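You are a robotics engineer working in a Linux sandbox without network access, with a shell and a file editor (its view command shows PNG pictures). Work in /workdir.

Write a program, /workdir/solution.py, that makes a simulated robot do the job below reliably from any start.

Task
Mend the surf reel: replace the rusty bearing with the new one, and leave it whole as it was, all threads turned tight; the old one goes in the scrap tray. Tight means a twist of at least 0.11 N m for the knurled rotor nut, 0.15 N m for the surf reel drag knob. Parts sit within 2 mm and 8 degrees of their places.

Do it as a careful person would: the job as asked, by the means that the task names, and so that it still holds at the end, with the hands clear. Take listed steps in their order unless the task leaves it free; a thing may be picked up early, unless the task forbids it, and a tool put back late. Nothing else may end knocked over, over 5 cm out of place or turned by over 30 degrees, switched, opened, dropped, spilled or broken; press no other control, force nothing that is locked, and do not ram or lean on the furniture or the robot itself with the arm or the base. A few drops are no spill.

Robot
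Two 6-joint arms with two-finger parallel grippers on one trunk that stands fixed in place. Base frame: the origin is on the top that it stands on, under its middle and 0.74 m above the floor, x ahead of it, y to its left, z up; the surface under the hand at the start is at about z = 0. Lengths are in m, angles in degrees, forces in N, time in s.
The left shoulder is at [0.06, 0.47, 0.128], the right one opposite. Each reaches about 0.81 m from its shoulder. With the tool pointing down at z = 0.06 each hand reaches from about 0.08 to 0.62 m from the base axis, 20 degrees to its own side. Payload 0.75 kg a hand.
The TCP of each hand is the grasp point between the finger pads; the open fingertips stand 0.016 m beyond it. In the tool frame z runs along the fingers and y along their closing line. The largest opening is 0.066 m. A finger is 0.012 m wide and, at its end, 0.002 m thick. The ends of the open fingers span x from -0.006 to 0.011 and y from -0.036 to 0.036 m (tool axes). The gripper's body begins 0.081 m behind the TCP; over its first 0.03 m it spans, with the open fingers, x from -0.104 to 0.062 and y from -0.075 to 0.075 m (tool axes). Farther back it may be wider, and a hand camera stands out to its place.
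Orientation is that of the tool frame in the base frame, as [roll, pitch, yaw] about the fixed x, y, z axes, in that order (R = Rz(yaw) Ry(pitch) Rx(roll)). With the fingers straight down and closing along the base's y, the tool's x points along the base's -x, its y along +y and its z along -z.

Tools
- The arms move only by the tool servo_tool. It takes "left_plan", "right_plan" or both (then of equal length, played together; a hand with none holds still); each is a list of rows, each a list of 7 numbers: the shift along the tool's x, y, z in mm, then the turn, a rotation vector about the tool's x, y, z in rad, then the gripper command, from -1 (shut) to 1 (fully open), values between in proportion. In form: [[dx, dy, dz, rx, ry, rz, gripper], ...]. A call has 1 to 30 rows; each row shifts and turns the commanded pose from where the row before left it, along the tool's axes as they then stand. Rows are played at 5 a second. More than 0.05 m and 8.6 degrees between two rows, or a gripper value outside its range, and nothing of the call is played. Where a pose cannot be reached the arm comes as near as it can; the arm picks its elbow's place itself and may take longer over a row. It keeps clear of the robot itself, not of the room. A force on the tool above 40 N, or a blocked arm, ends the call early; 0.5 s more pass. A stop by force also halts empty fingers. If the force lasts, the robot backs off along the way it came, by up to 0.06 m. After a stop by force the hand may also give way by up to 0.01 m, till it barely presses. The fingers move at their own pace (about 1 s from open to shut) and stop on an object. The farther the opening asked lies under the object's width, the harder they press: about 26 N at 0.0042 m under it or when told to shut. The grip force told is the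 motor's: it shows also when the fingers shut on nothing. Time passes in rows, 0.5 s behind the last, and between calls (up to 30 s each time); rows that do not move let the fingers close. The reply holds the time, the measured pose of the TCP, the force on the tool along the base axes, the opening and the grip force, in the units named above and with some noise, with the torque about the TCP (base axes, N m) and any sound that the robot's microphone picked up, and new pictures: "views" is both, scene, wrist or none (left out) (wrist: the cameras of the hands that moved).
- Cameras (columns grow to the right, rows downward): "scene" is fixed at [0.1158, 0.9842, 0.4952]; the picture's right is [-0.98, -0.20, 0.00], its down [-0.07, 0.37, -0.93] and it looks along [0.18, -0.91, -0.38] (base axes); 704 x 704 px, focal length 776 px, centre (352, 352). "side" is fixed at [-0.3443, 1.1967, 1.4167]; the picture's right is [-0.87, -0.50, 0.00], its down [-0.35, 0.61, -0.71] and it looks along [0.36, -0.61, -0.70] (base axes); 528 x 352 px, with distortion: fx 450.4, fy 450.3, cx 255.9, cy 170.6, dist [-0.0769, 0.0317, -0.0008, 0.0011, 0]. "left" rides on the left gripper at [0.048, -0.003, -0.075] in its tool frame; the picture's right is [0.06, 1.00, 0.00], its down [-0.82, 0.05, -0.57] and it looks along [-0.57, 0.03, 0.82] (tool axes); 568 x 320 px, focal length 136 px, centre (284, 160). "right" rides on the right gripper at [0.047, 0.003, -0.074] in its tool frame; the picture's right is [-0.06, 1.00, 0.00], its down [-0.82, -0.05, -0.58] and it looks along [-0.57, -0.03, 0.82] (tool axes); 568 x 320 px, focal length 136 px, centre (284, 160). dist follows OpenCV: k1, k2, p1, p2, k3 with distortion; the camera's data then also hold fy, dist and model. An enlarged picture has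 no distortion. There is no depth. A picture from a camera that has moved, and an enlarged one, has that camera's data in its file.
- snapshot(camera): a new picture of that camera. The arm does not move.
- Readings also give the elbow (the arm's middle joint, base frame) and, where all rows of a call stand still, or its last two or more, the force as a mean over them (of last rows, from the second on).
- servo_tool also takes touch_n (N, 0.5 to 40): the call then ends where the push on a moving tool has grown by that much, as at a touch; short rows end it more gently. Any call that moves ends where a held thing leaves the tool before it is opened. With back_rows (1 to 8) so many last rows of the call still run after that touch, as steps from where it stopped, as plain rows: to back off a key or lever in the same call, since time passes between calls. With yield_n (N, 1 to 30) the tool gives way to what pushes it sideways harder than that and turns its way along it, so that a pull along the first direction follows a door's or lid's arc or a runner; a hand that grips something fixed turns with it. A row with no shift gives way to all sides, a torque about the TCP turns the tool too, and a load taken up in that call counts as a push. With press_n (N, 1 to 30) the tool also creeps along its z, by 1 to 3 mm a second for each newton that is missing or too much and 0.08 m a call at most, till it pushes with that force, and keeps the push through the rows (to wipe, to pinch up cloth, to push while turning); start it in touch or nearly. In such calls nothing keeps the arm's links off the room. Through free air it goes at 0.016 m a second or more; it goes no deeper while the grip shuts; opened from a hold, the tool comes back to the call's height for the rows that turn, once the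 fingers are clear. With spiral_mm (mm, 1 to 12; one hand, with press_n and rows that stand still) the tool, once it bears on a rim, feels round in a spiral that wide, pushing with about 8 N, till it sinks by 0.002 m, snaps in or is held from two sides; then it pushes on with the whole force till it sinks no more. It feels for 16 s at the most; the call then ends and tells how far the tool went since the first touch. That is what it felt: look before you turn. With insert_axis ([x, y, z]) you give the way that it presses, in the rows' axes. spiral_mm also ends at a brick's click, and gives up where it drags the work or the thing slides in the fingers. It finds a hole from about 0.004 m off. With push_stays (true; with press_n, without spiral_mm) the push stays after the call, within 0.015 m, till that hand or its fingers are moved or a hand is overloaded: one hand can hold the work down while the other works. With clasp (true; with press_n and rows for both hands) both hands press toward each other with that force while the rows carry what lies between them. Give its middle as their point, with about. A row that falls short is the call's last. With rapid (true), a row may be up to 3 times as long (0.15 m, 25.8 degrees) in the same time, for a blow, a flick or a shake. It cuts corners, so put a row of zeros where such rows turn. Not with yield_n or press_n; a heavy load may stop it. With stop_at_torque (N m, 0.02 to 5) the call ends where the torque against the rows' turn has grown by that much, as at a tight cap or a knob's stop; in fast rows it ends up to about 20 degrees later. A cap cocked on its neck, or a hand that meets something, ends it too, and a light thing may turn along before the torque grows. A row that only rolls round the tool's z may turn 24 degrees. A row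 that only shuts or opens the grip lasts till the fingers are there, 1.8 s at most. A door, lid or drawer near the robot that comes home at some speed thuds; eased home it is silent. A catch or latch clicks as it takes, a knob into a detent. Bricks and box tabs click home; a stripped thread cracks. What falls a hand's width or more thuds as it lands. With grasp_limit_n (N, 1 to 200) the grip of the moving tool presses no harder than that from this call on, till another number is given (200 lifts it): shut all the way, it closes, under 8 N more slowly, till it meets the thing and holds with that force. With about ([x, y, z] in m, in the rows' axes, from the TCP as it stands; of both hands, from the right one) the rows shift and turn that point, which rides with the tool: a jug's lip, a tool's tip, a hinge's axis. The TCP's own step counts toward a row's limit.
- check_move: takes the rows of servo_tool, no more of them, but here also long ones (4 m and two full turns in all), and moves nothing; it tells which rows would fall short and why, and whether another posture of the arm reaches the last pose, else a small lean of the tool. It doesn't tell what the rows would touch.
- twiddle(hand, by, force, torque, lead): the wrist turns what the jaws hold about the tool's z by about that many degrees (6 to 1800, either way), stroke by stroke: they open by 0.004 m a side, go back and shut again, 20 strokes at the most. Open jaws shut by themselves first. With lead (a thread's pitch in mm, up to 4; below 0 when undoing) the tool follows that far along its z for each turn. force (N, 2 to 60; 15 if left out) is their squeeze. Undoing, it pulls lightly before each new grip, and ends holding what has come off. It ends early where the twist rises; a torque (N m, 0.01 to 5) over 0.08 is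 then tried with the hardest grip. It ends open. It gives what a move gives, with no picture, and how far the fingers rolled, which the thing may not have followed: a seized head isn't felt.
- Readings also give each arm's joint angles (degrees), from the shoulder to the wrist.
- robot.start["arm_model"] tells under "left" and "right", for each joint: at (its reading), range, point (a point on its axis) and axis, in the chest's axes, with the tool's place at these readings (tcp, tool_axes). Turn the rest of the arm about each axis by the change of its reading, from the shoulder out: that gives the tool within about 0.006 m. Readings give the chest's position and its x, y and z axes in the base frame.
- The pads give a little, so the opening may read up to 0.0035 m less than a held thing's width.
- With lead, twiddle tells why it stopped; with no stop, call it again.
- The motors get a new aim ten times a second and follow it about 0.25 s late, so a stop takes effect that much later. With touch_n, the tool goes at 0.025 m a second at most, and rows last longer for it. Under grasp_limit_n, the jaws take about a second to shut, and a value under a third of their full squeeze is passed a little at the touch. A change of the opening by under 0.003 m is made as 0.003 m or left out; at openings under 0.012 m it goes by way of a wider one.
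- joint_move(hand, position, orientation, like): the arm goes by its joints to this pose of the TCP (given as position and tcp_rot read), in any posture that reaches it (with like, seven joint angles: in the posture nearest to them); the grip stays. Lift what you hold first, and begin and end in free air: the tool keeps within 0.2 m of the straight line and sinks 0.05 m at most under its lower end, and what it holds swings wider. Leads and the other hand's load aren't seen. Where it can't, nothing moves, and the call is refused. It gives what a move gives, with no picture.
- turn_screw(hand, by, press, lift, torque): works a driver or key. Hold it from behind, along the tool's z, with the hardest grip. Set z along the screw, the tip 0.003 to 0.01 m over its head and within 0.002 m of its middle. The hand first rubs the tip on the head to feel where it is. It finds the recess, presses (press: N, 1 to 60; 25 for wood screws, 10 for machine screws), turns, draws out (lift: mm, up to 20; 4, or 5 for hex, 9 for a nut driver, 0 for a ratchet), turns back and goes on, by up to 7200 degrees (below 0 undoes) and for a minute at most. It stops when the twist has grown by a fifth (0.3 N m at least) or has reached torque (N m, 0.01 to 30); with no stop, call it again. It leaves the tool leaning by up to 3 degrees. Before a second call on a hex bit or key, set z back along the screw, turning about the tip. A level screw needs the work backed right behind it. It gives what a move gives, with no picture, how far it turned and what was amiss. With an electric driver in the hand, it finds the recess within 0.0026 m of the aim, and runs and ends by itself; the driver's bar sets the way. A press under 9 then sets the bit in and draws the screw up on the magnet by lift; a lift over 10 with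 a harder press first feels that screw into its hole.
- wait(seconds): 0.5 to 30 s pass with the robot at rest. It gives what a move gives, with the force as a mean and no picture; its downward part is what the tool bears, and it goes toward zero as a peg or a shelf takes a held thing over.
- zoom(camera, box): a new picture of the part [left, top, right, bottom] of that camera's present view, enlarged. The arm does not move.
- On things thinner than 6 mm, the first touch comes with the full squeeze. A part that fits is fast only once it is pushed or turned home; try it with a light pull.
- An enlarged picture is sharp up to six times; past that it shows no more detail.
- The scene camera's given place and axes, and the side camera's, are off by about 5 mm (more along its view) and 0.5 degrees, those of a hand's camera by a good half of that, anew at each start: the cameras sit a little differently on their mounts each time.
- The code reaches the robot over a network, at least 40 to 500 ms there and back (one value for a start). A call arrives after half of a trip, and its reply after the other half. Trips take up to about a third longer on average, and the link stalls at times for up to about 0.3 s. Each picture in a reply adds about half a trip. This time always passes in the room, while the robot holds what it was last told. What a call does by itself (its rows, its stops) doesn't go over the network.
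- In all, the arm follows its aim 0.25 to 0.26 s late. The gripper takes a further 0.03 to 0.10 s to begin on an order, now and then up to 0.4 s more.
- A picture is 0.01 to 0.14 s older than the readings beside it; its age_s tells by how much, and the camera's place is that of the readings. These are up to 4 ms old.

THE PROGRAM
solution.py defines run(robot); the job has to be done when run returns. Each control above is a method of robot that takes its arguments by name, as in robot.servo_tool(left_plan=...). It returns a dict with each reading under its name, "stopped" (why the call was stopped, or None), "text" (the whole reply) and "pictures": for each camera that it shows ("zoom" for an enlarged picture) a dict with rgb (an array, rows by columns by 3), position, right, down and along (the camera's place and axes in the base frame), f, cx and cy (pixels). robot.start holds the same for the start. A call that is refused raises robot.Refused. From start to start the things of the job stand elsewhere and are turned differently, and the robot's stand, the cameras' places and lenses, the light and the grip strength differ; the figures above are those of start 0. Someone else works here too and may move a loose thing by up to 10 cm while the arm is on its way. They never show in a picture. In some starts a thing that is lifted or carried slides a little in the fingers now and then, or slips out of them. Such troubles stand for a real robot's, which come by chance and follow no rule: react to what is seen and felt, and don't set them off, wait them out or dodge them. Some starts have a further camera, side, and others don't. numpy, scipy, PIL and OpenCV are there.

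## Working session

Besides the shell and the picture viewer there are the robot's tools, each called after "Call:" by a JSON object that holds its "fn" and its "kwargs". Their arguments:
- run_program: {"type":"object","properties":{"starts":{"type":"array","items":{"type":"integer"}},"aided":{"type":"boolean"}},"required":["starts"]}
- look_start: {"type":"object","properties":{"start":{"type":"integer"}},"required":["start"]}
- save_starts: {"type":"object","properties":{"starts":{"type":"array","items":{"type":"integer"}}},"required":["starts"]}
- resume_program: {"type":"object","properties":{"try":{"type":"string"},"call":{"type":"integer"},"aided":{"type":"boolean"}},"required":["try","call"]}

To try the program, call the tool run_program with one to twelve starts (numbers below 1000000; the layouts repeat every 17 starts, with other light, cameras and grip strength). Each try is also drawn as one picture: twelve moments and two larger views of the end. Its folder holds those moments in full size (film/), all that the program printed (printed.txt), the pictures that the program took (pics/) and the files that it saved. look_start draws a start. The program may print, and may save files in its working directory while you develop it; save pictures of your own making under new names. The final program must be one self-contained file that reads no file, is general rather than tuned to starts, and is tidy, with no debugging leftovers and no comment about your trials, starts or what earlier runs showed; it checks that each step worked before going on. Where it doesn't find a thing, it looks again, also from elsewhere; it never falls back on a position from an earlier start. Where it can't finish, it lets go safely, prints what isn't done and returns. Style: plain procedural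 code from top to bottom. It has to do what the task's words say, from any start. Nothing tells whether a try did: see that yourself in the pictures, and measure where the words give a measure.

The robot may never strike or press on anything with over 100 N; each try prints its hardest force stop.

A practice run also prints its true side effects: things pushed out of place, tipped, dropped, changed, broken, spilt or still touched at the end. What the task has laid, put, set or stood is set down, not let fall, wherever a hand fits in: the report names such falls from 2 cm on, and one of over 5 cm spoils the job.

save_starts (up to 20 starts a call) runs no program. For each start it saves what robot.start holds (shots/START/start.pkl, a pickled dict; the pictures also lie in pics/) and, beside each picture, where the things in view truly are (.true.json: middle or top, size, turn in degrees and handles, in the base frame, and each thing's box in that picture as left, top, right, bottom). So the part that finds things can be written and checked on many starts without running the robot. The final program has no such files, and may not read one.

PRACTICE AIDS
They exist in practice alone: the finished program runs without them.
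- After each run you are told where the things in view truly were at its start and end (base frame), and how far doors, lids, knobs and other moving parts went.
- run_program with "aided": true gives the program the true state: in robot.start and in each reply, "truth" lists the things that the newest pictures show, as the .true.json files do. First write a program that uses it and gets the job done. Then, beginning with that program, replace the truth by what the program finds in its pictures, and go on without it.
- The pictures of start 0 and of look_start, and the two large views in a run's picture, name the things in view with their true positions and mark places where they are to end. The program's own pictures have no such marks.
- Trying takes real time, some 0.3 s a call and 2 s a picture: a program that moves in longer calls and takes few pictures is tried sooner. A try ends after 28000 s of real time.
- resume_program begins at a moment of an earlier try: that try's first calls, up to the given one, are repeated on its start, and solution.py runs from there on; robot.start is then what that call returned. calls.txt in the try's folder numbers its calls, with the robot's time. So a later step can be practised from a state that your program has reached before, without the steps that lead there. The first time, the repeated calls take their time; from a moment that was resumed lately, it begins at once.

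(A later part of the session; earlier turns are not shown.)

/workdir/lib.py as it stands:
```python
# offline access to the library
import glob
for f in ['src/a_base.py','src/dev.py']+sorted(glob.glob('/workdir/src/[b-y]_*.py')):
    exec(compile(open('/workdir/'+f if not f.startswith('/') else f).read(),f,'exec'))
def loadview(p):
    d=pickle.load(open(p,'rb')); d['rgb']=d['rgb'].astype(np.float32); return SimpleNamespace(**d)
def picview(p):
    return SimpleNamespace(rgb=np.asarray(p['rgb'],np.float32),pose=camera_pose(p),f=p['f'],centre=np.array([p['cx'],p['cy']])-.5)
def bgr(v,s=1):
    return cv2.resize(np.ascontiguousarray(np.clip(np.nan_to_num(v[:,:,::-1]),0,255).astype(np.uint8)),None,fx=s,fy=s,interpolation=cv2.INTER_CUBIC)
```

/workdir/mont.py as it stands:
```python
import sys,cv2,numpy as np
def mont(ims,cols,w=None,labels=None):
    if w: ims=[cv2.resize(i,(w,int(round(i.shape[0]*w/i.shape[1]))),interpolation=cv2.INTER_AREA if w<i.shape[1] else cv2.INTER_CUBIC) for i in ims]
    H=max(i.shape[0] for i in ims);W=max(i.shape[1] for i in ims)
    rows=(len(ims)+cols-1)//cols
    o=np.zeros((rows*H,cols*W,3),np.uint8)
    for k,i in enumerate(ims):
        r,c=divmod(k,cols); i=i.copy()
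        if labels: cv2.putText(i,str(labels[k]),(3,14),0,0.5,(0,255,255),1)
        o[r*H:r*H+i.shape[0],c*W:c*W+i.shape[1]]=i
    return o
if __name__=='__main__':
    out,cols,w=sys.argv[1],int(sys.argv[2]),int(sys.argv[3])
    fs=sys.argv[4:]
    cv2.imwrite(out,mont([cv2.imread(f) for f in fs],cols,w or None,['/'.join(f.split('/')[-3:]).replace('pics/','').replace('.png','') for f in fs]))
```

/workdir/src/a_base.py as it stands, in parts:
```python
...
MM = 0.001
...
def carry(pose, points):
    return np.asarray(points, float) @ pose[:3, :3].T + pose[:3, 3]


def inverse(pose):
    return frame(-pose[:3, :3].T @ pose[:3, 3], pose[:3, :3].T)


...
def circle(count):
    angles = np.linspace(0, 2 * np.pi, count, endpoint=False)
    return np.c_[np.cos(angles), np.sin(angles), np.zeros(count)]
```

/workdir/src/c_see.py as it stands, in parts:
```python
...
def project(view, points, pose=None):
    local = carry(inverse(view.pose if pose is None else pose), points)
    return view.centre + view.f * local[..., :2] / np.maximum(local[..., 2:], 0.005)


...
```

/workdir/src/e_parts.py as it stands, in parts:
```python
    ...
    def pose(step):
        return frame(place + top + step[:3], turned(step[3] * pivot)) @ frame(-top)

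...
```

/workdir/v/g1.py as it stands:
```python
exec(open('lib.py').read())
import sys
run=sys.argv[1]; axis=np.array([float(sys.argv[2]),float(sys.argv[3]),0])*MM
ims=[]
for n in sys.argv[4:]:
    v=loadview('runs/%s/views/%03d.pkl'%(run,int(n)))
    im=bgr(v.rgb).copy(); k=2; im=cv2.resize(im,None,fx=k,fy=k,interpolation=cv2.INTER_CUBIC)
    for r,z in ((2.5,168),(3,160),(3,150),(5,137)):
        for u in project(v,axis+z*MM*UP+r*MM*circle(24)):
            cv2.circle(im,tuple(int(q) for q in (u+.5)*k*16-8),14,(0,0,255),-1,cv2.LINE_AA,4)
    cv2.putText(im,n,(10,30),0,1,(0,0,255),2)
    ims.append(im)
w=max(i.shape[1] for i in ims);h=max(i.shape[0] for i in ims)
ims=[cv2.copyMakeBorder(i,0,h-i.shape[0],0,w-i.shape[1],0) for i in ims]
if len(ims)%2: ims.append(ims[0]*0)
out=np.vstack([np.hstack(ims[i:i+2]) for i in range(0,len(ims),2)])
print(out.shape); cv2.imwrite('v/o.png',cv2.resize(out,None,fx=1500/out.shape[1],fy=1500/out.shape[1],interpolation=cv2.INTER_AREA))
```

```bash
cd /workdir && for s in 8; do echo "--- $s"; grep -h "^X\|^hold\|^STOPPED\|^Trying" runs/035_start$s/printed.txt | grep -v "^X after\|^X relaxed" | sed 's/ expected.*tilt/ t/; s/the right tool went since the first touch//; s/ lag .*//; s/X //' | tr -s ' ' | cut -c1-170 | awk '/^above/{printf "\n%s",$0;next}{printf " | %s",$0}'; done
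```

```text
--- 8
 | hold drag knob [ 3.6 -0.4 28.6] t 0.0
above drag knob (0, 0) 0 view 17 [ 0.1 0.3 171.6] | dip [ -0.3 -0.7 165.1] [-0.23 0.95 -0.19 0.13 0.44 0.09] | hold drag knob [ 3.8 -0.4 28.6] t 0.0
above drag knob (0, 0) 0 view 19 [ -0.3 0.3 172.9] | dip [ 0.2 0.5 166.1] [-0.07 0.96 0.04 0.07 0.08 -0.07] | hold drag knob [ 4.8 -0.3 28.4] t 0.0 | hold fail the drag knob has slid in the fingers
above drag knob (0, 0) 0 view 21 [ 0.5 -0.1 170.9] | dip [ -0.3 0.4 166.1] [ 0.05 0.96 -0.27 -0.16 0.41 0.08] | hold drag knob [ 4.8 -0.3 28.6] t 0.0 | hold fail the drag knob has slid in the fingers
above drag knob (2, 0) 3 view 23 [ 1.3 0.4 172.2] | spiral 12.1s [ -0.4 1.9 164. ] [-0.3, -0.2, 1.1] 0.0061 stopped in row 8 (right hand): it sank and bears again, or is held from two sides; the commanded pose is now the m | hold drag knob [ 7.1 -0.3 28.3] t 0.0 | hold fail the drag knob has slid in the fingers
above drag knob (0, 2) 3 view 25 [ 0.3 2.2 171.1] | spiral 18.7s [ -0.5 1.3 164.3] [1.1, 10.9, 3.8] 0.0061 None [': [0.0, -0.0003, 0.0]'] | hold drag knob [ 6.5 -0.4 28.4] t 0.0 | hold fail the drag knob has slid in the fingers
above drag knob (-2, 0) 5 view 27 [ -1.7 0. 172.1] | spiral 18.5s [ -0.7 0.8 163.8] [5.9, 4.5, 2.6] 0.0061 None [': [0.0008, 0.0012, -0.001]'] | hold drag knob [ 4.9 -0.5 28.6] t 0.0 | hold fail the drag knob has slid in the fingers
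above drag knob (0, -2) 5 view 29 [ 0.1 -2.4 170.6] | spiral 16.5s [ 11. -5.4 164.3] [-1.0, -2.5, 13.3] 0.0061 None [': [0.0113, -0.0057, 0.0007]'] | hold drag knob [ 5. -0.3 28.4] t 0.0 | hold fail the drag knob has slid in the fingers
above drag knob (0, 0) 3 view 31 [ -0.4 -0. 172.8] | spiral 16.0s [ -0.3 1.4 163.2] [-0.8, -0.5, -1.8] 0.0061 stopped in row 8 (right hand): it sank and bears again, or is held from two sides; the commanded pose is now the  | hold drag knob [ 6.2 -0.3 28.6] t 0.0 | hold fail the drag knob has slid in the fingers | hold spool [ 2.5 -0.1 53.1] t -0.6
above spool (0, 0) 0 view 36 [ -0.2 0.2 148.7] | dip [ -0.6 -0.4 139.9] [ 0.12 1.14 0.14 -0.16 -0.17 0.03] | hold spool [ 2.6 -0. 53.2] t -0.3
above spool (2, 0) 3 view 38 [ 2.5 -0.3 147.8] | spiral 10.2s [ -0.1 -0. 118. ] [-0.2, -1.1, 2.3] 0.056 stopped in row 8 (right hand): it sank and bears again, or is held from two sides; the commanded pose is now the me | hold spool [ 3.1 0.2 52.2] t -1.1
above spool (0, 2) 3 view 40 [ 0.4 1.5 147.7] | spiral 6.2s [ -0.4 -0.1 118.1] [-0.5, 0.0, 3.4] 0.056 stopped in row 8 (right hand): it sank and bears again, or is held from two sides; the commanded pose is now the mea | hold spool [ 4. -0. 52.2] t -0.4 | STOPPED t 538.1 p [ 395.6 -169.1 41. ] tilt [ 0.1 -0. ] yaw 29.6 F [0.4, 0.1, 0.8] T [-0.05, 0.01, 0.0] w 0.0 25.3 stopped in row 4 (right hand): the held thing left the  | Trying again: stopped in row 4 (right hand): the held thing left the tool; the commanded pose is now the measured one | hold shim washer [ 3.5 0.1 16.6] t 0.6
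above shim washer (0, 0) 0 view 47 [ 0.4 0.2 171.4] | dip [ 0.8 0.7 166.4] [ 0.04 0.98 -0.3 -0.18 0.21 0.06] | hold shim washer [ 3.4 0.1 16.8] t -0.3
above shim washer (0, 0) 0 view 49 [ -0.2 0.3 172. ] | dip [ 0.7 0.9 166.1] [ 0.03 0.9 -0.18 -0.24 0.02 0.45] | hold shim washer [ 3. 0.1 17.4] t -2.2
above shim washer (0, 0) 0 view 51 [ 0.1 0.4 171.2] | dip [ 0.5 0.1 165.3] [-0.01 0.94 -0.11 -0.12 0.18 0.01] | hold shim washer [ 3.4 -0. 16.7] t -0.1
above shim washer (2, 0) 3 view 53 [ 1.2 -1.5 170.7] | spiral 4.0s [ 0.5 -1.6 158.4] [0.3, 1.1, -0.2] 0.0174 stopped in row 8 (right hand): it sank and bears again, or is held from two sides; the commanded pose is now the mea | hold shim washer [ 3.3 0.1 16.9] t -0.9
above shim washer (0, 2) 3 view 55 [ -0.1 1.6 172. ] | spiral 19.0s [ 3.7 7. 162.1] [-0.4, -0.2, 2.6] 0.0176 None [': [0.0036, 0.0028, -0.0042]'] | hold fail the shim washer sits askew in the fingers
above shim washer (-2, 0) 5 view 57 [ -1.9 -0.1 172.3] | spiral 18.8s [ -0.4 -1.8 159.2] [-0.6, 2.3, 2.1] 0.0176 None [': [-0.0001, -0.0014, -0.0019]'] | hold fail the shim washer sits askew in the fingers
above shim washer (0, -2) 5 view 59 [ 0.3 -2.4 171.8] | spiral 11.3s [ -0.4 -1.9 159.2] [-0.2, 0.4, 1.3] 0.0176 stopped in row 8 (right hand): it sank and bears again, or is held from two sides; the commanded pose is now the m | hold fail the shim washer sits askew in the fingers
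above shim washer (0, 0) 3 view 61 [ 0.2 -0.1 170.9] | spiral 10.0s [ -0.5 -1.9 159. ] [0.7, 1.6, 0.8] 0.0176 stopped in row 8 (right hand): it sank and bears again, or is held from two sides; the commanded pose is now the me | hold shim washer [ 0.7 0.1 18.2] t -0.7 | hold rotor nut [-3.3 -0.1 18.7] t -2.7
above rotor nut (0, 0) 0 view 66 [ 0.1 0.1 140.5] | dip [ 1.2 -1.8 137.6] [-0.04 0.13 0.38 -0.09 -0.23 -0.03] | hold rotor nut [-3.2 -0.1 18.8] t -1.1
above rotor nut (0, 0) 0 view 68 [ 0.1 0.2 140.8] | dip [ 0.4 -1.1 136.9] [-0.02 0.49 0.05 -0.13 0.16 0.01] | hold rotor nut [-3.2 -0.1 18.8] t -0.9
above rotor nut (0, 0) 0 view 70 [ -0.1 -0.1 140.5] | dip [ 0.1 -0.1 137.4] [-0.05 1.01 -0.55 -0.03 0.59 -0.02] | hold rotor nut [-3.1 -0.1 18.2] t -2.3
above rotor nut (1.4, 0) 3 view 72 [ 1.5 0.1 139.2] | spiral 17.9s [ 0.6 -4. 138.2] [-0.9, 1.9, 0.6] 0.0237 None [': [-0.0005, -0.0039, -0.0001]'] | hold rotor nut [-2.8 -0.1 17.8] t -1.6
above rotor nut (0, 1.4) 3 view 74 [ 0.2 0.6 140.6] | spiral 12.8s [ -0.3 -1.7 133.1] [-0.8, -1.3, 0.3] 0.0237 stopped in row 8 (right hand): it sank and bears again, or is held from two sides; the commanded pose is now the  | hold rotor nut [-3. -0. 18.5] t -1.9
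above rotor nut (-1.4, 0) 5 view 76 [ -1.6 -0.1 139.8] | spiral 9.5s [ -0.1 -2. 132.5] [0.0, -0.9, 0.2] 0.0237 stopped in row 8 (right hand): it sank and bears again, or is held from two sides; the commanded pose is now the mea | hold rotor nut [-3.3 -0.1 19.2] t 0.6 | hold fail the rotor nut has slid in the fingers
above rotor nut (0, -1.4) 5 view 78 [ -0.2 -1.8 140.8] | spiral 18.9s [ -0.1 -2.3 132.4] [1.1, 8.6, 3.6] 0.0237 None [': [0.0001, -0.0007, -0.0004]'] | hold rotor nut [-3.5 -0.1 18.4] t -1.9 | hold fail the rotor nut has slid in the fingers
above rotor nut (0, 0) 3 view 80 [ -0.1 0. 141.7] | spiral 11.4s [ -0.3 -2.6 132.5] [0.1, -0.6, 0.2] 0.0237 stopped in row 8 (right hand): it sank and bears again, or is held from two sides; the commanded pose is now the m | hold rotor nut [-3.8 -0.1 18.6] t -2.1 | hold fail the rotor nut has slid in the fingers | hold rotor [ 4.2 0.2 44.3] t 0.0
above rotor (0, 0) 0 view 86 [ -0.2 -0.1 133. ] | dip [ -0.5 -1.3 123.1] [-0.03 1.22 0.22 0.05 -0.04 -0.23] | hold rotor [ 5. -0.3 44.2] t 0.0
above rotor (0, 0) 0 view 88 [ 0.1 0.2 131.7] | dip [ 0.2 -1. 122.1] [-0.17 1.39 0.02 0.17 -0.07 -0.18] | hold rotor [ 4. -0.1 44.3] t 0.0
above rotor (1.4, 0) 3 view 90 [ 1. -0.2 132.8] | spiral 25.5s [ 0.3 -0.7 82.9] [-0.1, 9.7, -4.7] 0.0466 None [': [0.0004, -0.0011, 0.0008]'] | hold rotor [ 4.9 -0.2 44.1] t 0.0
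above rotor (0, 1.4) 3 view 92 [ -0.2 0.5 132. ] | spiral 8.1s [ 0.3 3.1 128. ] [-0.7, -1.1, -0.8] 0.0466 stopped in row 8 (right hand): it sank and bears again, or is held from two sides; the commanded pose is now the me | hold rotor [ 4.1 -0.1 44.2] t 0.0
above rotor (-1.4, 0) 5 view 94 [ -1.9 0.3 131.7] | spiral 9.0s [ -0.2 0.5 110.7] [0.1, -1.0, -0.8] 0.0466 stopped in row 8 (right hand): it sank and bears again, or is held from two sides; the commanded pose is now the me | hold rotor [ 5.3 -0. 44.4] t 0.0 | hold new bearing [-0.5 -0.1 16.8] t 0.1
above new bearing (0, 0) 0 view 104 [ 0.5 -1.7 139.5] | dip [ 0.1 -2. 135.9] [-0.07 -0.01 0.35 0.19 -0.59 -0.12] | hold new bearing [-0.5 -0. 16.8] t 0.3
above new bearing (0, 0) 0 view 106 [ 0.4 -0.5 139.3] | dip [ 1. 0.1 138.2] [ 0.01 0.01 0.11 -0.03 -0.02 0.02] | hold new bearing [-0.5 -0.1 16.8] t 0.2
above new bearing (0, 0) 0 view 108 [ -0.4 -0.9 140.2] | dip [ -0.1 -2.2 130.2] [-0.1 1.2 0.34 -0. 0.04 0.11] | hold new bearing [-0.5 -0.1 16.7] t -0.1
above new bearing (1.4, 0) 3 view 110 [ 1.6 0.3 140.3] | spiral 16.1s [ 0.5 -2.1 93.6] [-0.3, 1.1, 1.0] 0.0227 None [': [-0.0009, -0.0028, -0.0451]'] | hold new bearing [ 0.1 -0. 17.5] t 0.4
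above new bearing (0, 1.4) 3 view 112 [ -0.1 0.8 140.5] | spiral 6.9s [ 0. 0.8 138. ] [-0.7, -0.4, -0.3] 0.0227 stopped in row 8 (right hand): it sank and bears again, or is held from two sides; the commanded pose is now the mea | hold new bearing [ 0.1 -0. 17.5] t 0.2
above new bearing (-1.4, 0) 5 view 114 [ -1.5 -0.2 139.8] | spiral 14.7s [ 0.5 -2.1 82.4] [-0.3, -0.7, 10.3] 0.0227 None [': [-0.0002, -0.0031, -0.0556]'] | hold new bearing [ 0.2 -0. 17.4] t 0.2
above new bearing (0, -1.4) 5 view 116 [ -0.1 -0.4 141.5] | spiral 14.5s [ 0.3 -2.4 82.4] [0.2, -2.4, 13.8] 0.0227 None [': [-0.0005, -0.003, -0.0556]'] | hold new bearing [ 0.3 -0.1 17.4] t 0.1
above new bearing (0, 0) 3 view 118 [ -0.2 0.4 141. ] | spiral 15.0s [ 0.1 -1.4 82.6] [0.3, -0.9, 6.0] 0.0227 None [': [-0.0002, -0.0011, -0.0549]'] | hold new bearing [ 0.4 -0.1 17.4] t -0.2
```

```bash
cd /workdir && for s in 0 16; do echo; echo "--- $s"; grep -h "^X\|^hold\|^STOPPED\|^Trying" runs/035_start$s/printed.txt | grep -v "^X after\|^X relaxed" | sed 's/ expected.*tilt/ t/; s/the [a-z]* tool went since the first touch//; s/ lag .*//; s/X //; s/^hold [a-z ]*/h /; s/None//' | tr -s ' ' | cut -c1-170 | awk '/^above/{printf "\n%s",$0;next}{printf " | %s",$0}'; done
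```

```text
--- 0
 | h [ 2.7 0.3 26.2] t 0.0
above drag knob (0, 0) 0 view 23 [ -0.5 -0.2 170. ] | dip [ 0.6 -1. 165.8] [ 0.08 0.76 -0.46 -0.25 0.02 0.05] | h [ 2.7 0.3 26.3] t 0.0
above drag knob (0, 0) 0 view 25 [ 0.4 -0.4 171.5] | dip [ 0.8 -0.7 165. ] [-0.09 1.01 -0.38 0.21 0.34 -0.04] | h [ 3.4 0.5 26.1] t 0.0
above drag knob (0, 0) 0 view 27 [ 0.2 -0. 171.6] | dip [ -0.7 0.7 165.1] [-0. 0.72 0.04 0.22 0.22 0.05] | h [ 3.9 0.4 26.4] t 0.0
above drag knob (2, 0) 3 view 29 [ 3. 1.7 167.7] | spiral 13.2s [ -5. 0.6 165.6] [0.4, -1.4, 9.4] 0.0061 [': [-0.0082, -0.0017, -0.0001]'] | h [ 2.4 0.3 26.6] t 0.0
above drag knob (0, 2) 3 view 31 [ 0.3 2.1 170.6] | spiral 10.7s [ -1.4 -0.3 164.9] [0.5, 0.2, -0.4] 0.0061 stopped in row 8 (left hand): the force on the tool passed its limit at 40 N (the readings are from after the stop | h [ 3.8 0.4 26.7] t 0.0
above drag knob (-2, 0) 5 view 33 [ -2. 0.2 171.5] | spiral 18.7s [ -0.5 1.4 164.9] [-2.7, -0.3, -0.4] 0.0061 [': [-0.0001, 0.0002, 0.0]', 'stops so far: 1, the hardest at 40 N'] | h [ 3.5 0.3 27.1] t 0.0
above drag knob (0, -2) 5 view 35 [ 0.5 -1.6 171.3] | spiral 18.7s [ -0.7 0.3 162.9] [-2.1, 3.4, 10.6] 0.0061 [': [0.0002, 0.0001, -0.0004]', 'stops so far: 1, the hardest at 40 N'] | h [ 4.1 0.3 27. ] t 0.0
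above drag knob (0, 0) 3 view 37 [ -0.4 -0.2 172.3] | spiral 9.1s [ -0.9 -0.4 163. ] [0.9, -0.9, 2.9] 0.0061 stopped in row 8 (left hand): it sank and bears again, or is held from two sides; the commanded pose is now the mea | h [ 5.1 0.2 27.2] t 0.0 | h  | h [ 3.3 0.1 52.8] t 0.6
above spool (0, 0) 0 view 42 [ 0.3 -0. 147.6] | dip [ -0.8 -0.1 140.4] [ 0.01 0.79 0.12 0.17 -0.06 0.05] | h [ 4.5 0. 52.8] t 1.5
above spool (2, 0) 3 view 44 [ 2.2 -0.5 149.6] | spiral 9.8s [ -1.4 1.7 117.5] [1.5, -1.3, 4.2] 0.0561 stopped in row 8 (left hand): it sank and bears again, or is held from two sides; the commanded pose is now the meas | h 
above spool (0, 2) 3 view 46 [ 0.6 2. 147. ] | spiral 6.5s [ -0.7 1.6 117.2] [0.1, -1.8, 6.9] 0.0561 stopped in row 8 (left hand): it sank and bears again, or is held from two sides; the commanded pose is now the meas | h [ 4.9 0. 52.6] t 1.6 | Trying again: the shim washer is not where it was
--- 16
 | h [ 0.3 -0.4 28.9] t 0.0
above drag knob (0, 0) 0 view 16 [ 0.2 -0.5 170.8] | dip [ 0.1 -0.8 163.8] [ 0.02 1.3 -0.58 -0.14 0.88 0.06] | h [ 0.1 -0.4 28.9] t 0.0
above drag knob (0, 0) 0 view 18 [ 0.6 0.1 171.1] | dip [ 0.1 -1.6 166. ] [-0.03 0.47 -0.1 0.07 0.26 -0.11] | h [-1.4 -0.1 28.8] t 0.0
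above drag knob (0, 0) 0 view 20 [ -0.1 0.5 172.4] | dip [ 0.5 0.1 166. ] [-0.04 0.88 -0.07 0.07 0.23 -0.02] | h [-1.3 -0. 28.8] t 0.0
above drag knob (2, 0) 3 view 22 [ 1.8 -0.3 171.1] | spiral 18.7s [ 2.9 -0.1 162.3] [-1.1, -2.7, 3.1] 0.0061 [': [0.0006, -0.0007, -0.003]'] | h [-2.8 -0.2 28.9] t 0.0
above drag knob (0, 2) 3 view 24 [ 0.1 2.3 171.7] | spiral 19.1s [ 0.5 0.2 161.9] [-2.4, -12.4, 0.7] 0.0061 [': [0.0001, -0.0009, -0.0006]'] | h [-3.2 -0.3 28.9] t 0.0
above drag knob (-2, 0) 5 view 26 [ -1.5 -0.5 171.4] | spiral 18.9s [ 0.3 -0.1 160.9] [0.3, 0.3, 7.8] 0.0061 [': [0.0024, -0.0023, -0.0015]'] | h [-4.3 -0.4 29.2] t 0.0 | h 
above drag knob (0, -2) 5 view 28 [ 0.1 -2.5 171.6] | spiral 9.8s [ 0.3 -1.3 160.6] [0.5, 0.4, 0.2] 0.0061 stopped in row 8 (right hand): it sank and bears again, or is held from two sides; the commanded pose is now the meas | h [-5.9 -0.3 28.9] t 0.0 | h 
above drag knob (0, 0) 3 view 30 [ 0.1 -0.7 172.1] | spiral 19.4s [ 0.1 -1.8 160.7] [3.3, 8.4, 4.8] 0.0061 [': [-0.0004, -0.0005, 0.0001]'] | h [-5.8 -0.4 29. ] t 0.0 | h  | h [ 2.2 -0.3 55. ] t -0.3
above spool (0, 0) 0 view 35 [ -0.2 -0. 148. ] | dip [ -0.4 -0.4 140.5] [-0.02 0.89 0.1 -0.02 0.04 -0.02] | h [ 2.3 0. 54.9] t -0.4
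above spool (2, 0) 3 view 37 [ 2.3 -0.1 147.9] | spiral 9.8s [ -0.2 2.4 127.2] [-0.3, -1.1, -2.4] 0.0559 stopped in row 8 (right hand): it sank and bears again, or is held from two sides; the commanded pose is now the m | h 
above spool (0, 2) 3 view 39 [ 0.4 2.4 147.4] | spiral 5.3s [ -0.3 2.8 128.9] [0.9, 1.6, 1.0] 0.0559 stopped in row 8 (right hand): it sank and bears again, or is held from two sides; the commanded pose is now the meas | h [ 3. 0. 52.3] t 2.1 | h [ 4.2 -0. 16.9] t -1.2
above shim washer (0, 0) 0 view 46 [ -0.8 0.3 171.5] | dip [ -5. 1.9 165.8] [-0.15 0.5 -0.01 0.3 0.01 -0.25] | h [ 4.2 -0.1 16.7] t -1.1
above shim washer (0, 0) 0 view 48 [ 0.5 0.1 172.1] | dip [ 0.6 0.8 164.7] [-0.02 0.98 0. 0.13 -0.14 -0.03] | h [ 4.1 -0.1 16.9] t -1.3
above shim washer (0, 0) 0 view 50 [ 0.3 0.3 171.6] | dip [ 0.4 -0.4 163.3] [0.01 0.95 0.11 0.06 0.08 0.02] | h [ 4.4 -0. 16.4] t -0.4
above shim washer (2, 0) 3 view 52 [ 2. 0.2 171.8] | spiral 10.8s [ -0.7 -1.3 155. ] [0.5, 0.3, -1.2] 0.0179 stopped in row 8 (right hand): it sank and bears again, or is held from two sides; the commanded pose is now the m | h [ 4.2 0. 16.8] t -0.5
above shim washer (0, 2) 3 view 54 [ 0.1 1.7 171.6] | spiral 15.8s [ -0.5 -0.4 156.3] [-0.7, -1.8, -0.9] 0.0179 stopped in row 8 (right hand): it sank and bears again, or is held from two sides; the commanded pose is now the | h [ 3.5 -0.1 18.4] t -0.7
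above shim washer (-2, 0) 5 view 56 [ -2.1 0.3 172.1] | spiral 5.0s [ -0.8 -0.1 152.7] [-0.1, -1.0, -0.1] 0.0179 stopped in row 8 (right hand): it sank and bears again, or is held from two sides; the commanded pose is now the  | h [ 3.8 -0.1 17.9] t 1.8
above shim washer (0, -2) 5 view 58 [ -0.3 -1.8 172.7] | spiral 20.9s [ -0.5 -0.6 135.7] [3.2, 5.7, 6.2] 0.0179 [': [0.0002, -0.0007, -0.0003]'] | h [ 3.8 -0. 16.8] t 0.8
above shim washer (0, 0) 3 view 60 [ -0.3 0. 171.7] | spiral 8.1s [ -0.5 -0.6 137.1] [-0.9, -0.3, -0.9] 0.0179 stopped in row 8 (right hand): it sank and bears again, or is held from two sides; the commanded pose is now the  | h [ 3.5 -0. 17.5] t -0.9 | h [-1.4 -0.1 19.7] t -0.2
above rotor nut (0, 0) 0 view 65 [ -0.2 -0.4 141.1] | dip [ 0.4 -2.6 136.6] [-0.02 0.03 0.72 0.16 -0.51 0.03] | h [-1.2 -0. 19. ] t -0.9
above rotor nut (0, 0) 0 view 67 [ -0.3 -1.2 140.4] | dip [ -0. -0.9 131.9] [-0.1 1.07 0.09 0.09 -0.62 -0.25] | h [-1.4 -0. 19.3] t -0.5
above rotor nut (0, 0) 0 view 69 [ -0.7 0.1 139.6] | dip [ -1. 0.3 137.1] [-0.03 0.3 0.05 0.14 -0.02 0.05] | h [-1.5 -0. 19.5] t -0.7
above rotor nut (1.4, 0) 3 view 71 [ 1.2 0. 139.5] | spiral 9.4s [ -0.2 -1.5 131.8] [0.0, 0.1, 0.1] 0.0236 stopped in row 8 (right hand): it sank and bears again, or is held from two sides; the commanded pose is now the mea | h [-2.2 -0.1 19.8] t 0.1
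above rotor nut (0, 1.4) 3 view 73 [ -0. 1. 140.8] | spiral 18.6s [ 0.1 -1.5 133.7] [-0.1, 9.0, 2.1] 0.0236 [': [0.0001, -0.0034, -0.0049]'] | h [-2.8 -0. 19.8] t 0.4
above rotor nut (-1.4, 0) 5 view 75 [ -1.1 0.2 140.3] | spiral 4.2s [ -0. -0.9 131.4] [0.6, 0.9, 1.0] 0.0236 stopped in row 8 (right hand): it sank and bears again, or is held from two sides; the commanded pose is now the meas | h [-2.8 0. 19.4] t -1.3
above rotor nut (0, -1.4) 5 view 77 [ 0.4 -1.2 139.9] | spiral 18.8s [ -0. -0.6 131.5] [2.1, 1.8, 8.9] 0.0236 [': [-0.0004, -0.0001, -0.0007]'] | h [-2.4 0. 19.6] t 0.5
above rotor nut (0, 0) 3 view 79 [ -0.3 -0. 141.9] | spiral 19.9s [ -0.3 -3.2 133.7] [1.6, 2.9, 1.0] 0.0236 [': [-0.0001, -0.0023, 0.002]'] | h [-4.4 -0.1 19. ] t -1.5 | h  | h [ 3. 0.4 44.6] t 0.0
above rotor (0, 0) 0 view 85 [ -0.6 -0.5 130.7] | dip [ -0.6 -0.9 125.8] [ 0.01 0.46 0.29 -0.05 -0.14 0.01] | h [ 3.9 -0.1 44.6] t 0.0
above rotor (0, 0) 0 view 87 [ 0.2 0.5 132.4] | dip [ -0.2 0.5 126.3] [-0.11 0.8 0. 0.29 -0.31 -0.24] | h [ 4.1 -0.1 44.7] t 0.0
above rotor (1.4, 0) 3 view 89 [ 1.8 0.7 133.2] | spiral 12.5s [ 0.2 -0.5 80.7] [-1.8, -0.5, 2.1] 0.0467 [': [-0.0011, -0.0006, -0.0462]'] | h [ 4.9 0.1 44.4] t 0.0
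above rotor (0, 1.4) 3 view 91 [ 0. 1.4 134.4] | spiral 3.3s [ -0.4 0.3 125.7] [-0.3, -1.9, -1.1] 0.0467 stopped in row 8 (right hand): it sank and bears again, or is held from two sides; the commanded pose is now the m | h [ 2.5 0.1 44.5] t 0.0
above rotor (-1.4, 0) 5 view 93 [ -1.3 -0.2 132.6] | spiral 11.5s [-0.4 1.8 81. ] [-0.7, -1.2, -1.3] 0.0467 stopped in row 8 (right hand): it sank and bears again, or is held from two sides; the commanded pose is now the me | h [ 3.6 -0.5 44.3] t 0.0 | Trying again: the new bearing is not where it was
```

```bash
cd /workdir && ls runs/035_start8/fits | tr '\n' ' ' | cut -c1-600; python3 mont.py v/o.png 2 750 runs/035_start8/fits/016_knob.jpg runs/035_start8/fits/024_knob.jpg runs/035_start16/fits/015_knob.jpg runs/035_start16/fits/029_knob.jpg runs/034_start8/fits/061_knob.jpg runs/034_start8/fits/060_knob.jpg
```

```text
001_mount.jpg 003_stand.jpg 004_stand.jpg 005_stand.jpg 009_bearing.jpg 015_knob.jpg 016_knob.jpg 018_knob.jpg 020_knob.jpg 022_knob.jpg 024_knob.jpg 026_knob.jpg 028_knob.jpg 030_knob.jpg 032_knob.jpg 033_knob.jpg 034_spool.jpg 035_spool.jpg 037_spool.jpg 039_spool.jpg 041_spool.jpg 042_spool.jpg 043_washer.jpg 044_washer.jpg 045_washer.jpg 046_washer.jpg 048_washer.jpg 050_washer.jpg 052_washer.jpg 054_washer.jpg 056_washer.jpg 058_washer.jpg 060_washer.jpg 062_washer.jpg 063_washer.jpg 064_nut.jpg 065_nut.jpg 067_nut.jpg 069_nut.jpg 071_nut.jpg 073_nut.jpg 075_nut.jpg 077_nut.jpg 079_nut.jp
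```

View /workdir/v/o.png

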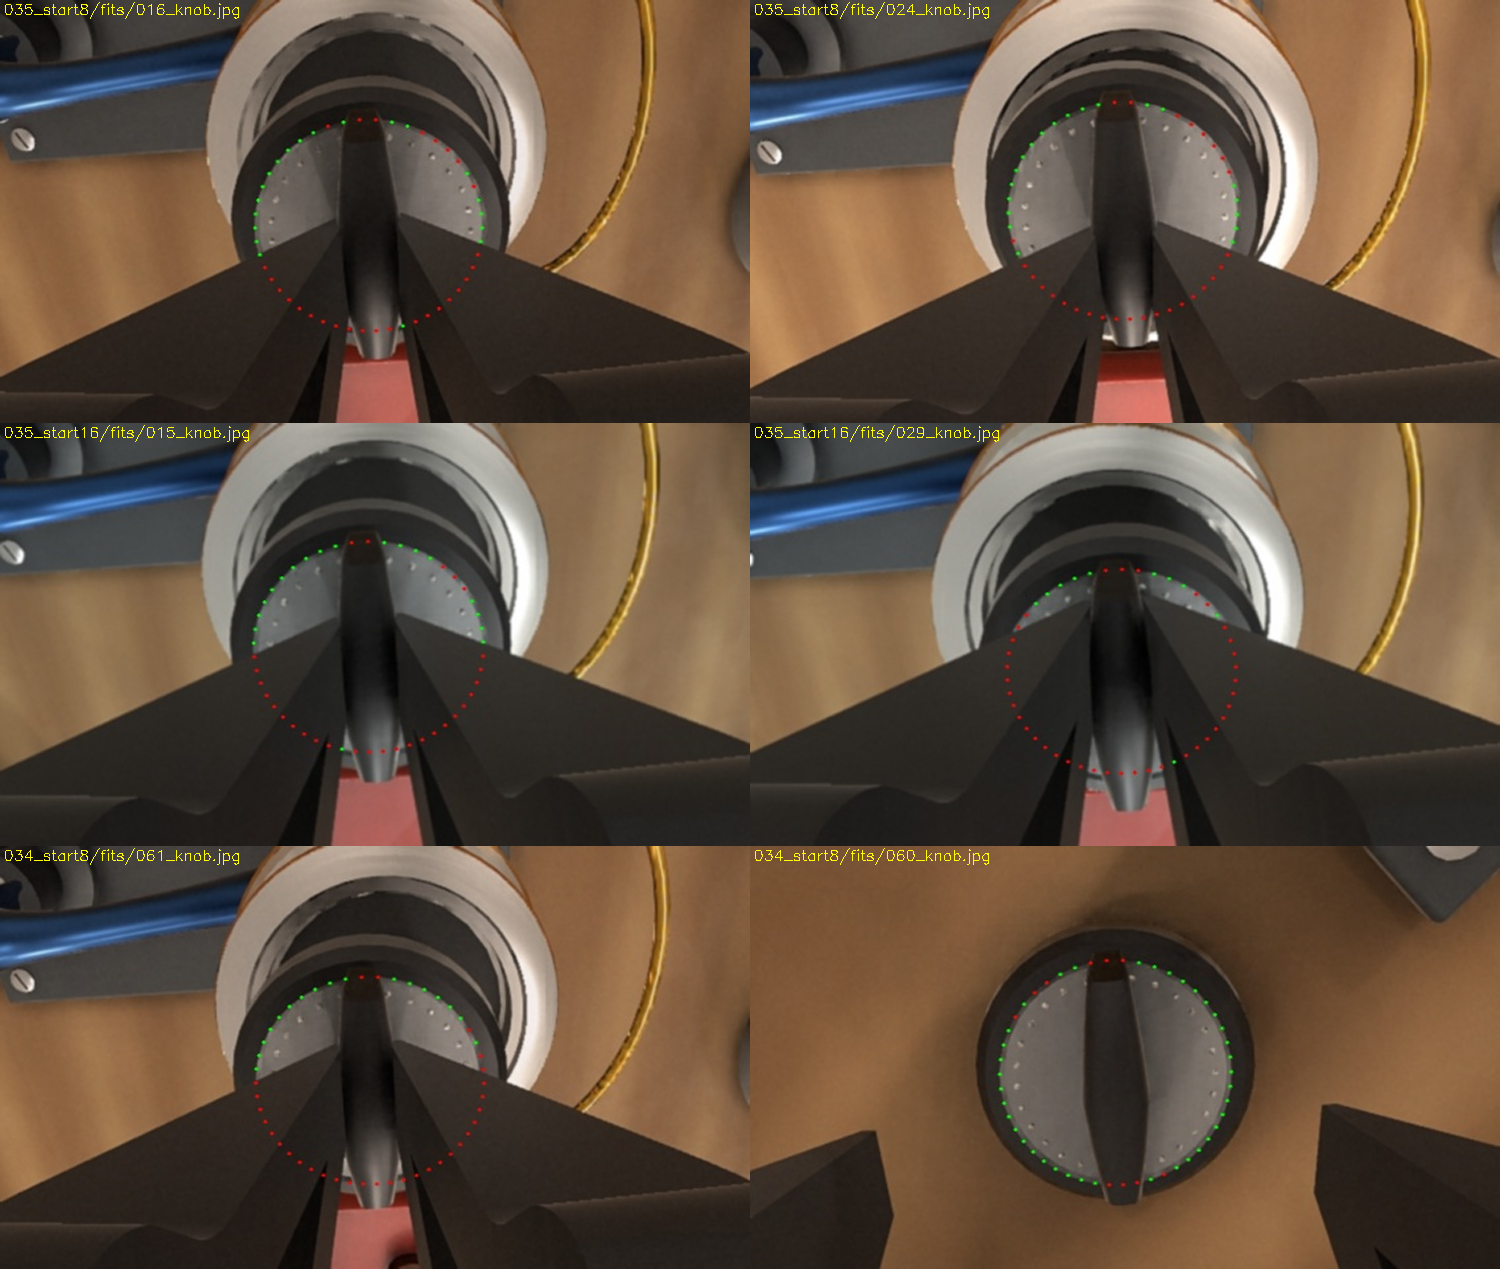

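```bash
cd /workdir && grep -h "measure rusty\|measure rotor nut\|measure shim\|^stand \[" runs/034_start0/printed.txt runs/034_start8/printed.txt | head -30 | cut -c1-100 | grep -v " 1[0-9][0-9] like"; python3 v/g1.py 034_start0 244.15 19.1 24 26 28 36
```

```text
stand [0.2441 0.019  0.    ] -2.3624939395547115 left [ 0.22 -1.01  1.27  0.15 -2.71  0.23]
measure shim washer 24 like 0.41 share 0.62 [244.4  19.4 137.4] 0.0
measure shim washer 25 like 0.91 share 0.62 [173.6 187.1  -1.1] 0.0
measure rotor nut 26 like 0.80 share 0.77 [244.   19.1 124. ] 0.0
measure rotor nut 27 like 0.88 share 0.85 [341.2 194.2   0.2] 0.0
measure rusty bearing 36 like 0.46 share 0.69 [244.   19.1  81.9] 0.0
measure rusty bearing 38 like 0.91 share 0.89 [245.  205.4   3.8] 0.0
(1280, 2272, 3)
```

View /workdir/v/o.png

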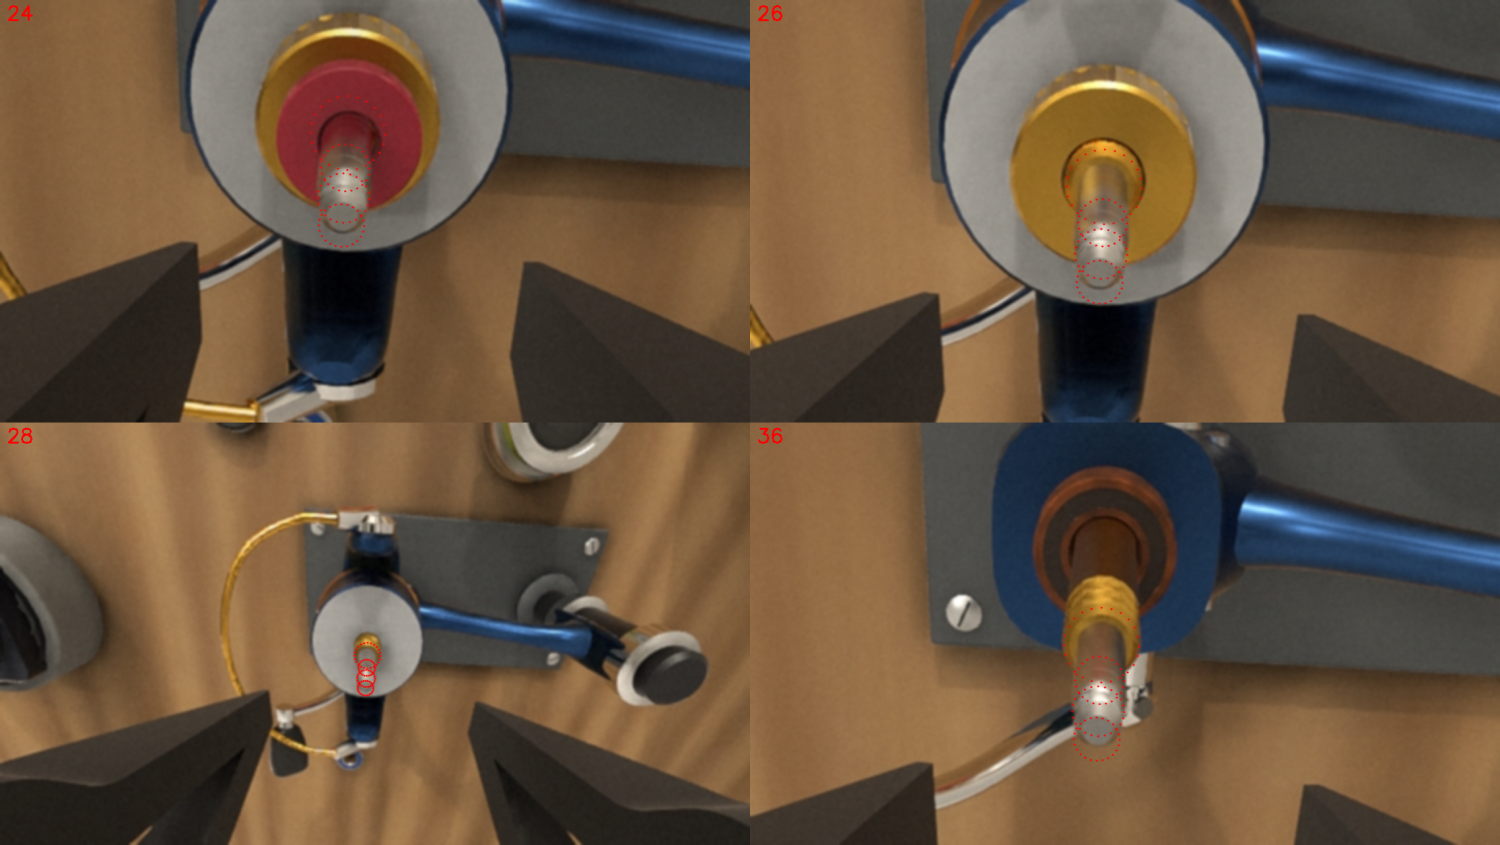

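```bash
cd /workdir && python3 - <<'E'
s=open('v/g1.py').read()
s=s.replace("((2.5,168),(3,160),(3,150),(5,137))","((1.8,165.4),(3,150),(5,137),(5,130),(5,124))")
open('v/g1.py','w').write(s)
E
grep -h "measure drag knob 15\|measure spool 3[34]\|measure rotor 8[0-4]\|measure rusty\|measure rotor nut 64\|^stand \[" runs/035_start8/printed.txt | cut -c1-100; python3 v/g1.py 035_start8 189.0 -81.6 66 68 70 80 108 118
```

```text
stand [ 0.189  -0.0815  0.    ] -0.045010021164052026 right [ 1.03 -0.82  0.57 -1.68 -1.21  0.12]
measure drag knob 15 like 0.90 share 0.65 [189.3 -81.8 159.8] 0.0
measure spool 34 like 0.98 share 0.97 [188.9 -80.7 117.6] 0.0
measure rotor nut 64 like 0.79 share 0.73 [188.6 -81.6 124.4] 0.0
measure rotor 83 like 0.99 share 0.96 [188.7 -81.3  81.7] 0.0
measure rusty bearing 98 like 0.48 share 0.68 [188.7 -81.6  82.4] 0.0
measure rusty bearing 99 like 0.92 share 0.91 [139.3   0.8   1.8] 0.0
(1920, 2272, 3)
```

View /workdir/v/o.png

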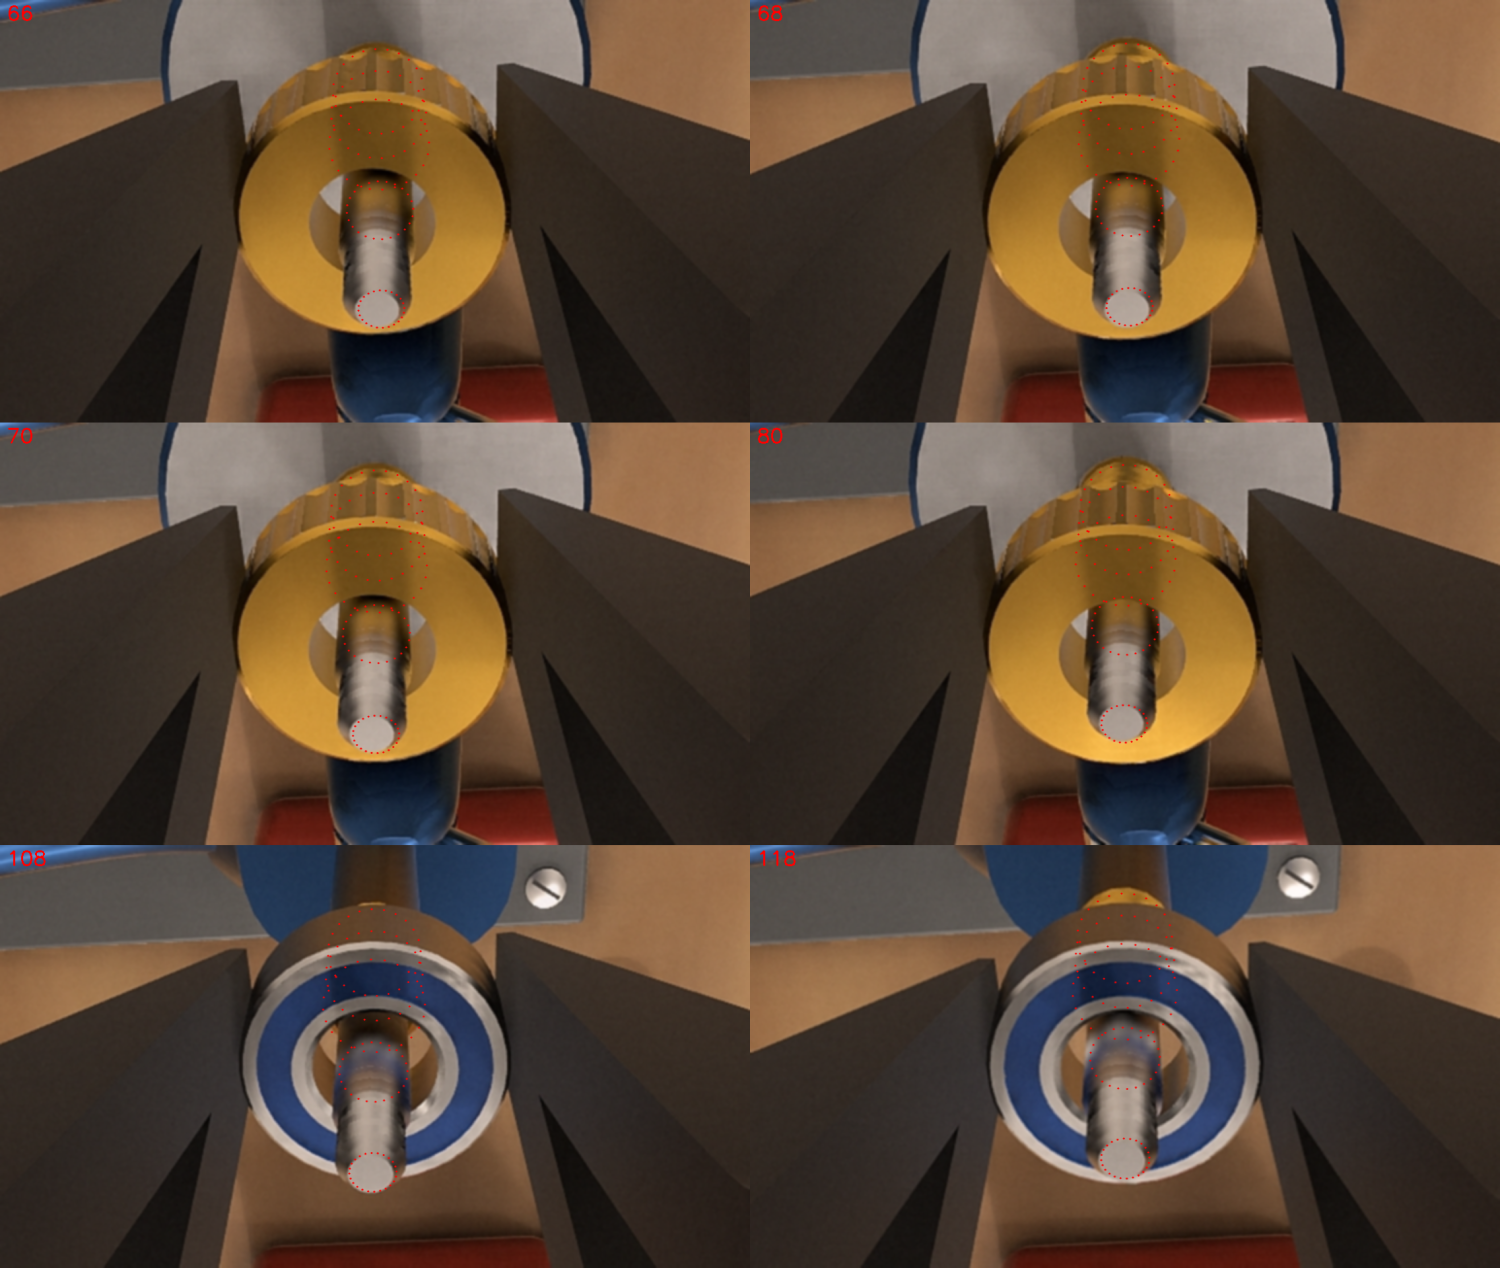

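```bash
cd /workdir && cat > v/g2.py <<'E'
exec(open('lib.py').read())
ims=[]
for run,n,foot,rings in [('035_start8',66,(-3.3,-.1,18.7),((12.68,9.2),(12.68,.8),(11.9,10),(5.2,10),(5.2,0))),('035_start8',118,(.3,-.1,17.4),((10.47,8.7),(7.47,8.7),(12,8.5),(12,.3),(5,9),(5,0)))]:
    v=loadview('runs/%s/views/%03d.pkl'%(run,n))
    im=bgr(v.rgb).copy(); k=4; im=cv2.resize(im,None,fx=k,fy=k,interpolation=cv2.INTER_CUBIC)
    for r,z in rings:
        for u in project(v,carry(v.tool,(np.array(foot)+[0,0,-z]+r*circle(48))*MM)):
            cv2.circle(im,tuple(int(q) for q in (u+.5)*k*16-8),24,(255,0,255),-1,cv2.LINE_AA,4)
    print(np.degrees(v.tool[:2,2]), v.f, carry(inverse(v.tool),v.pose[:3,3])/MM)
    ims.append(im[60:1150,650:1650])
cv2.imwrite('v/o.png',cv2.resize(np.hstack(ims),None,fx=.78,fy=.78,interpolation=cv2.INTER_AREA))
E
python3 v/g2.py
```

```text
[-0.3278 -0.1012] 808.4 [ 46.5607   3.4273 -74.5706]
[-0.3837  0.3984] 823.7 [ 46.5607   3.4273 -74.5706]
```

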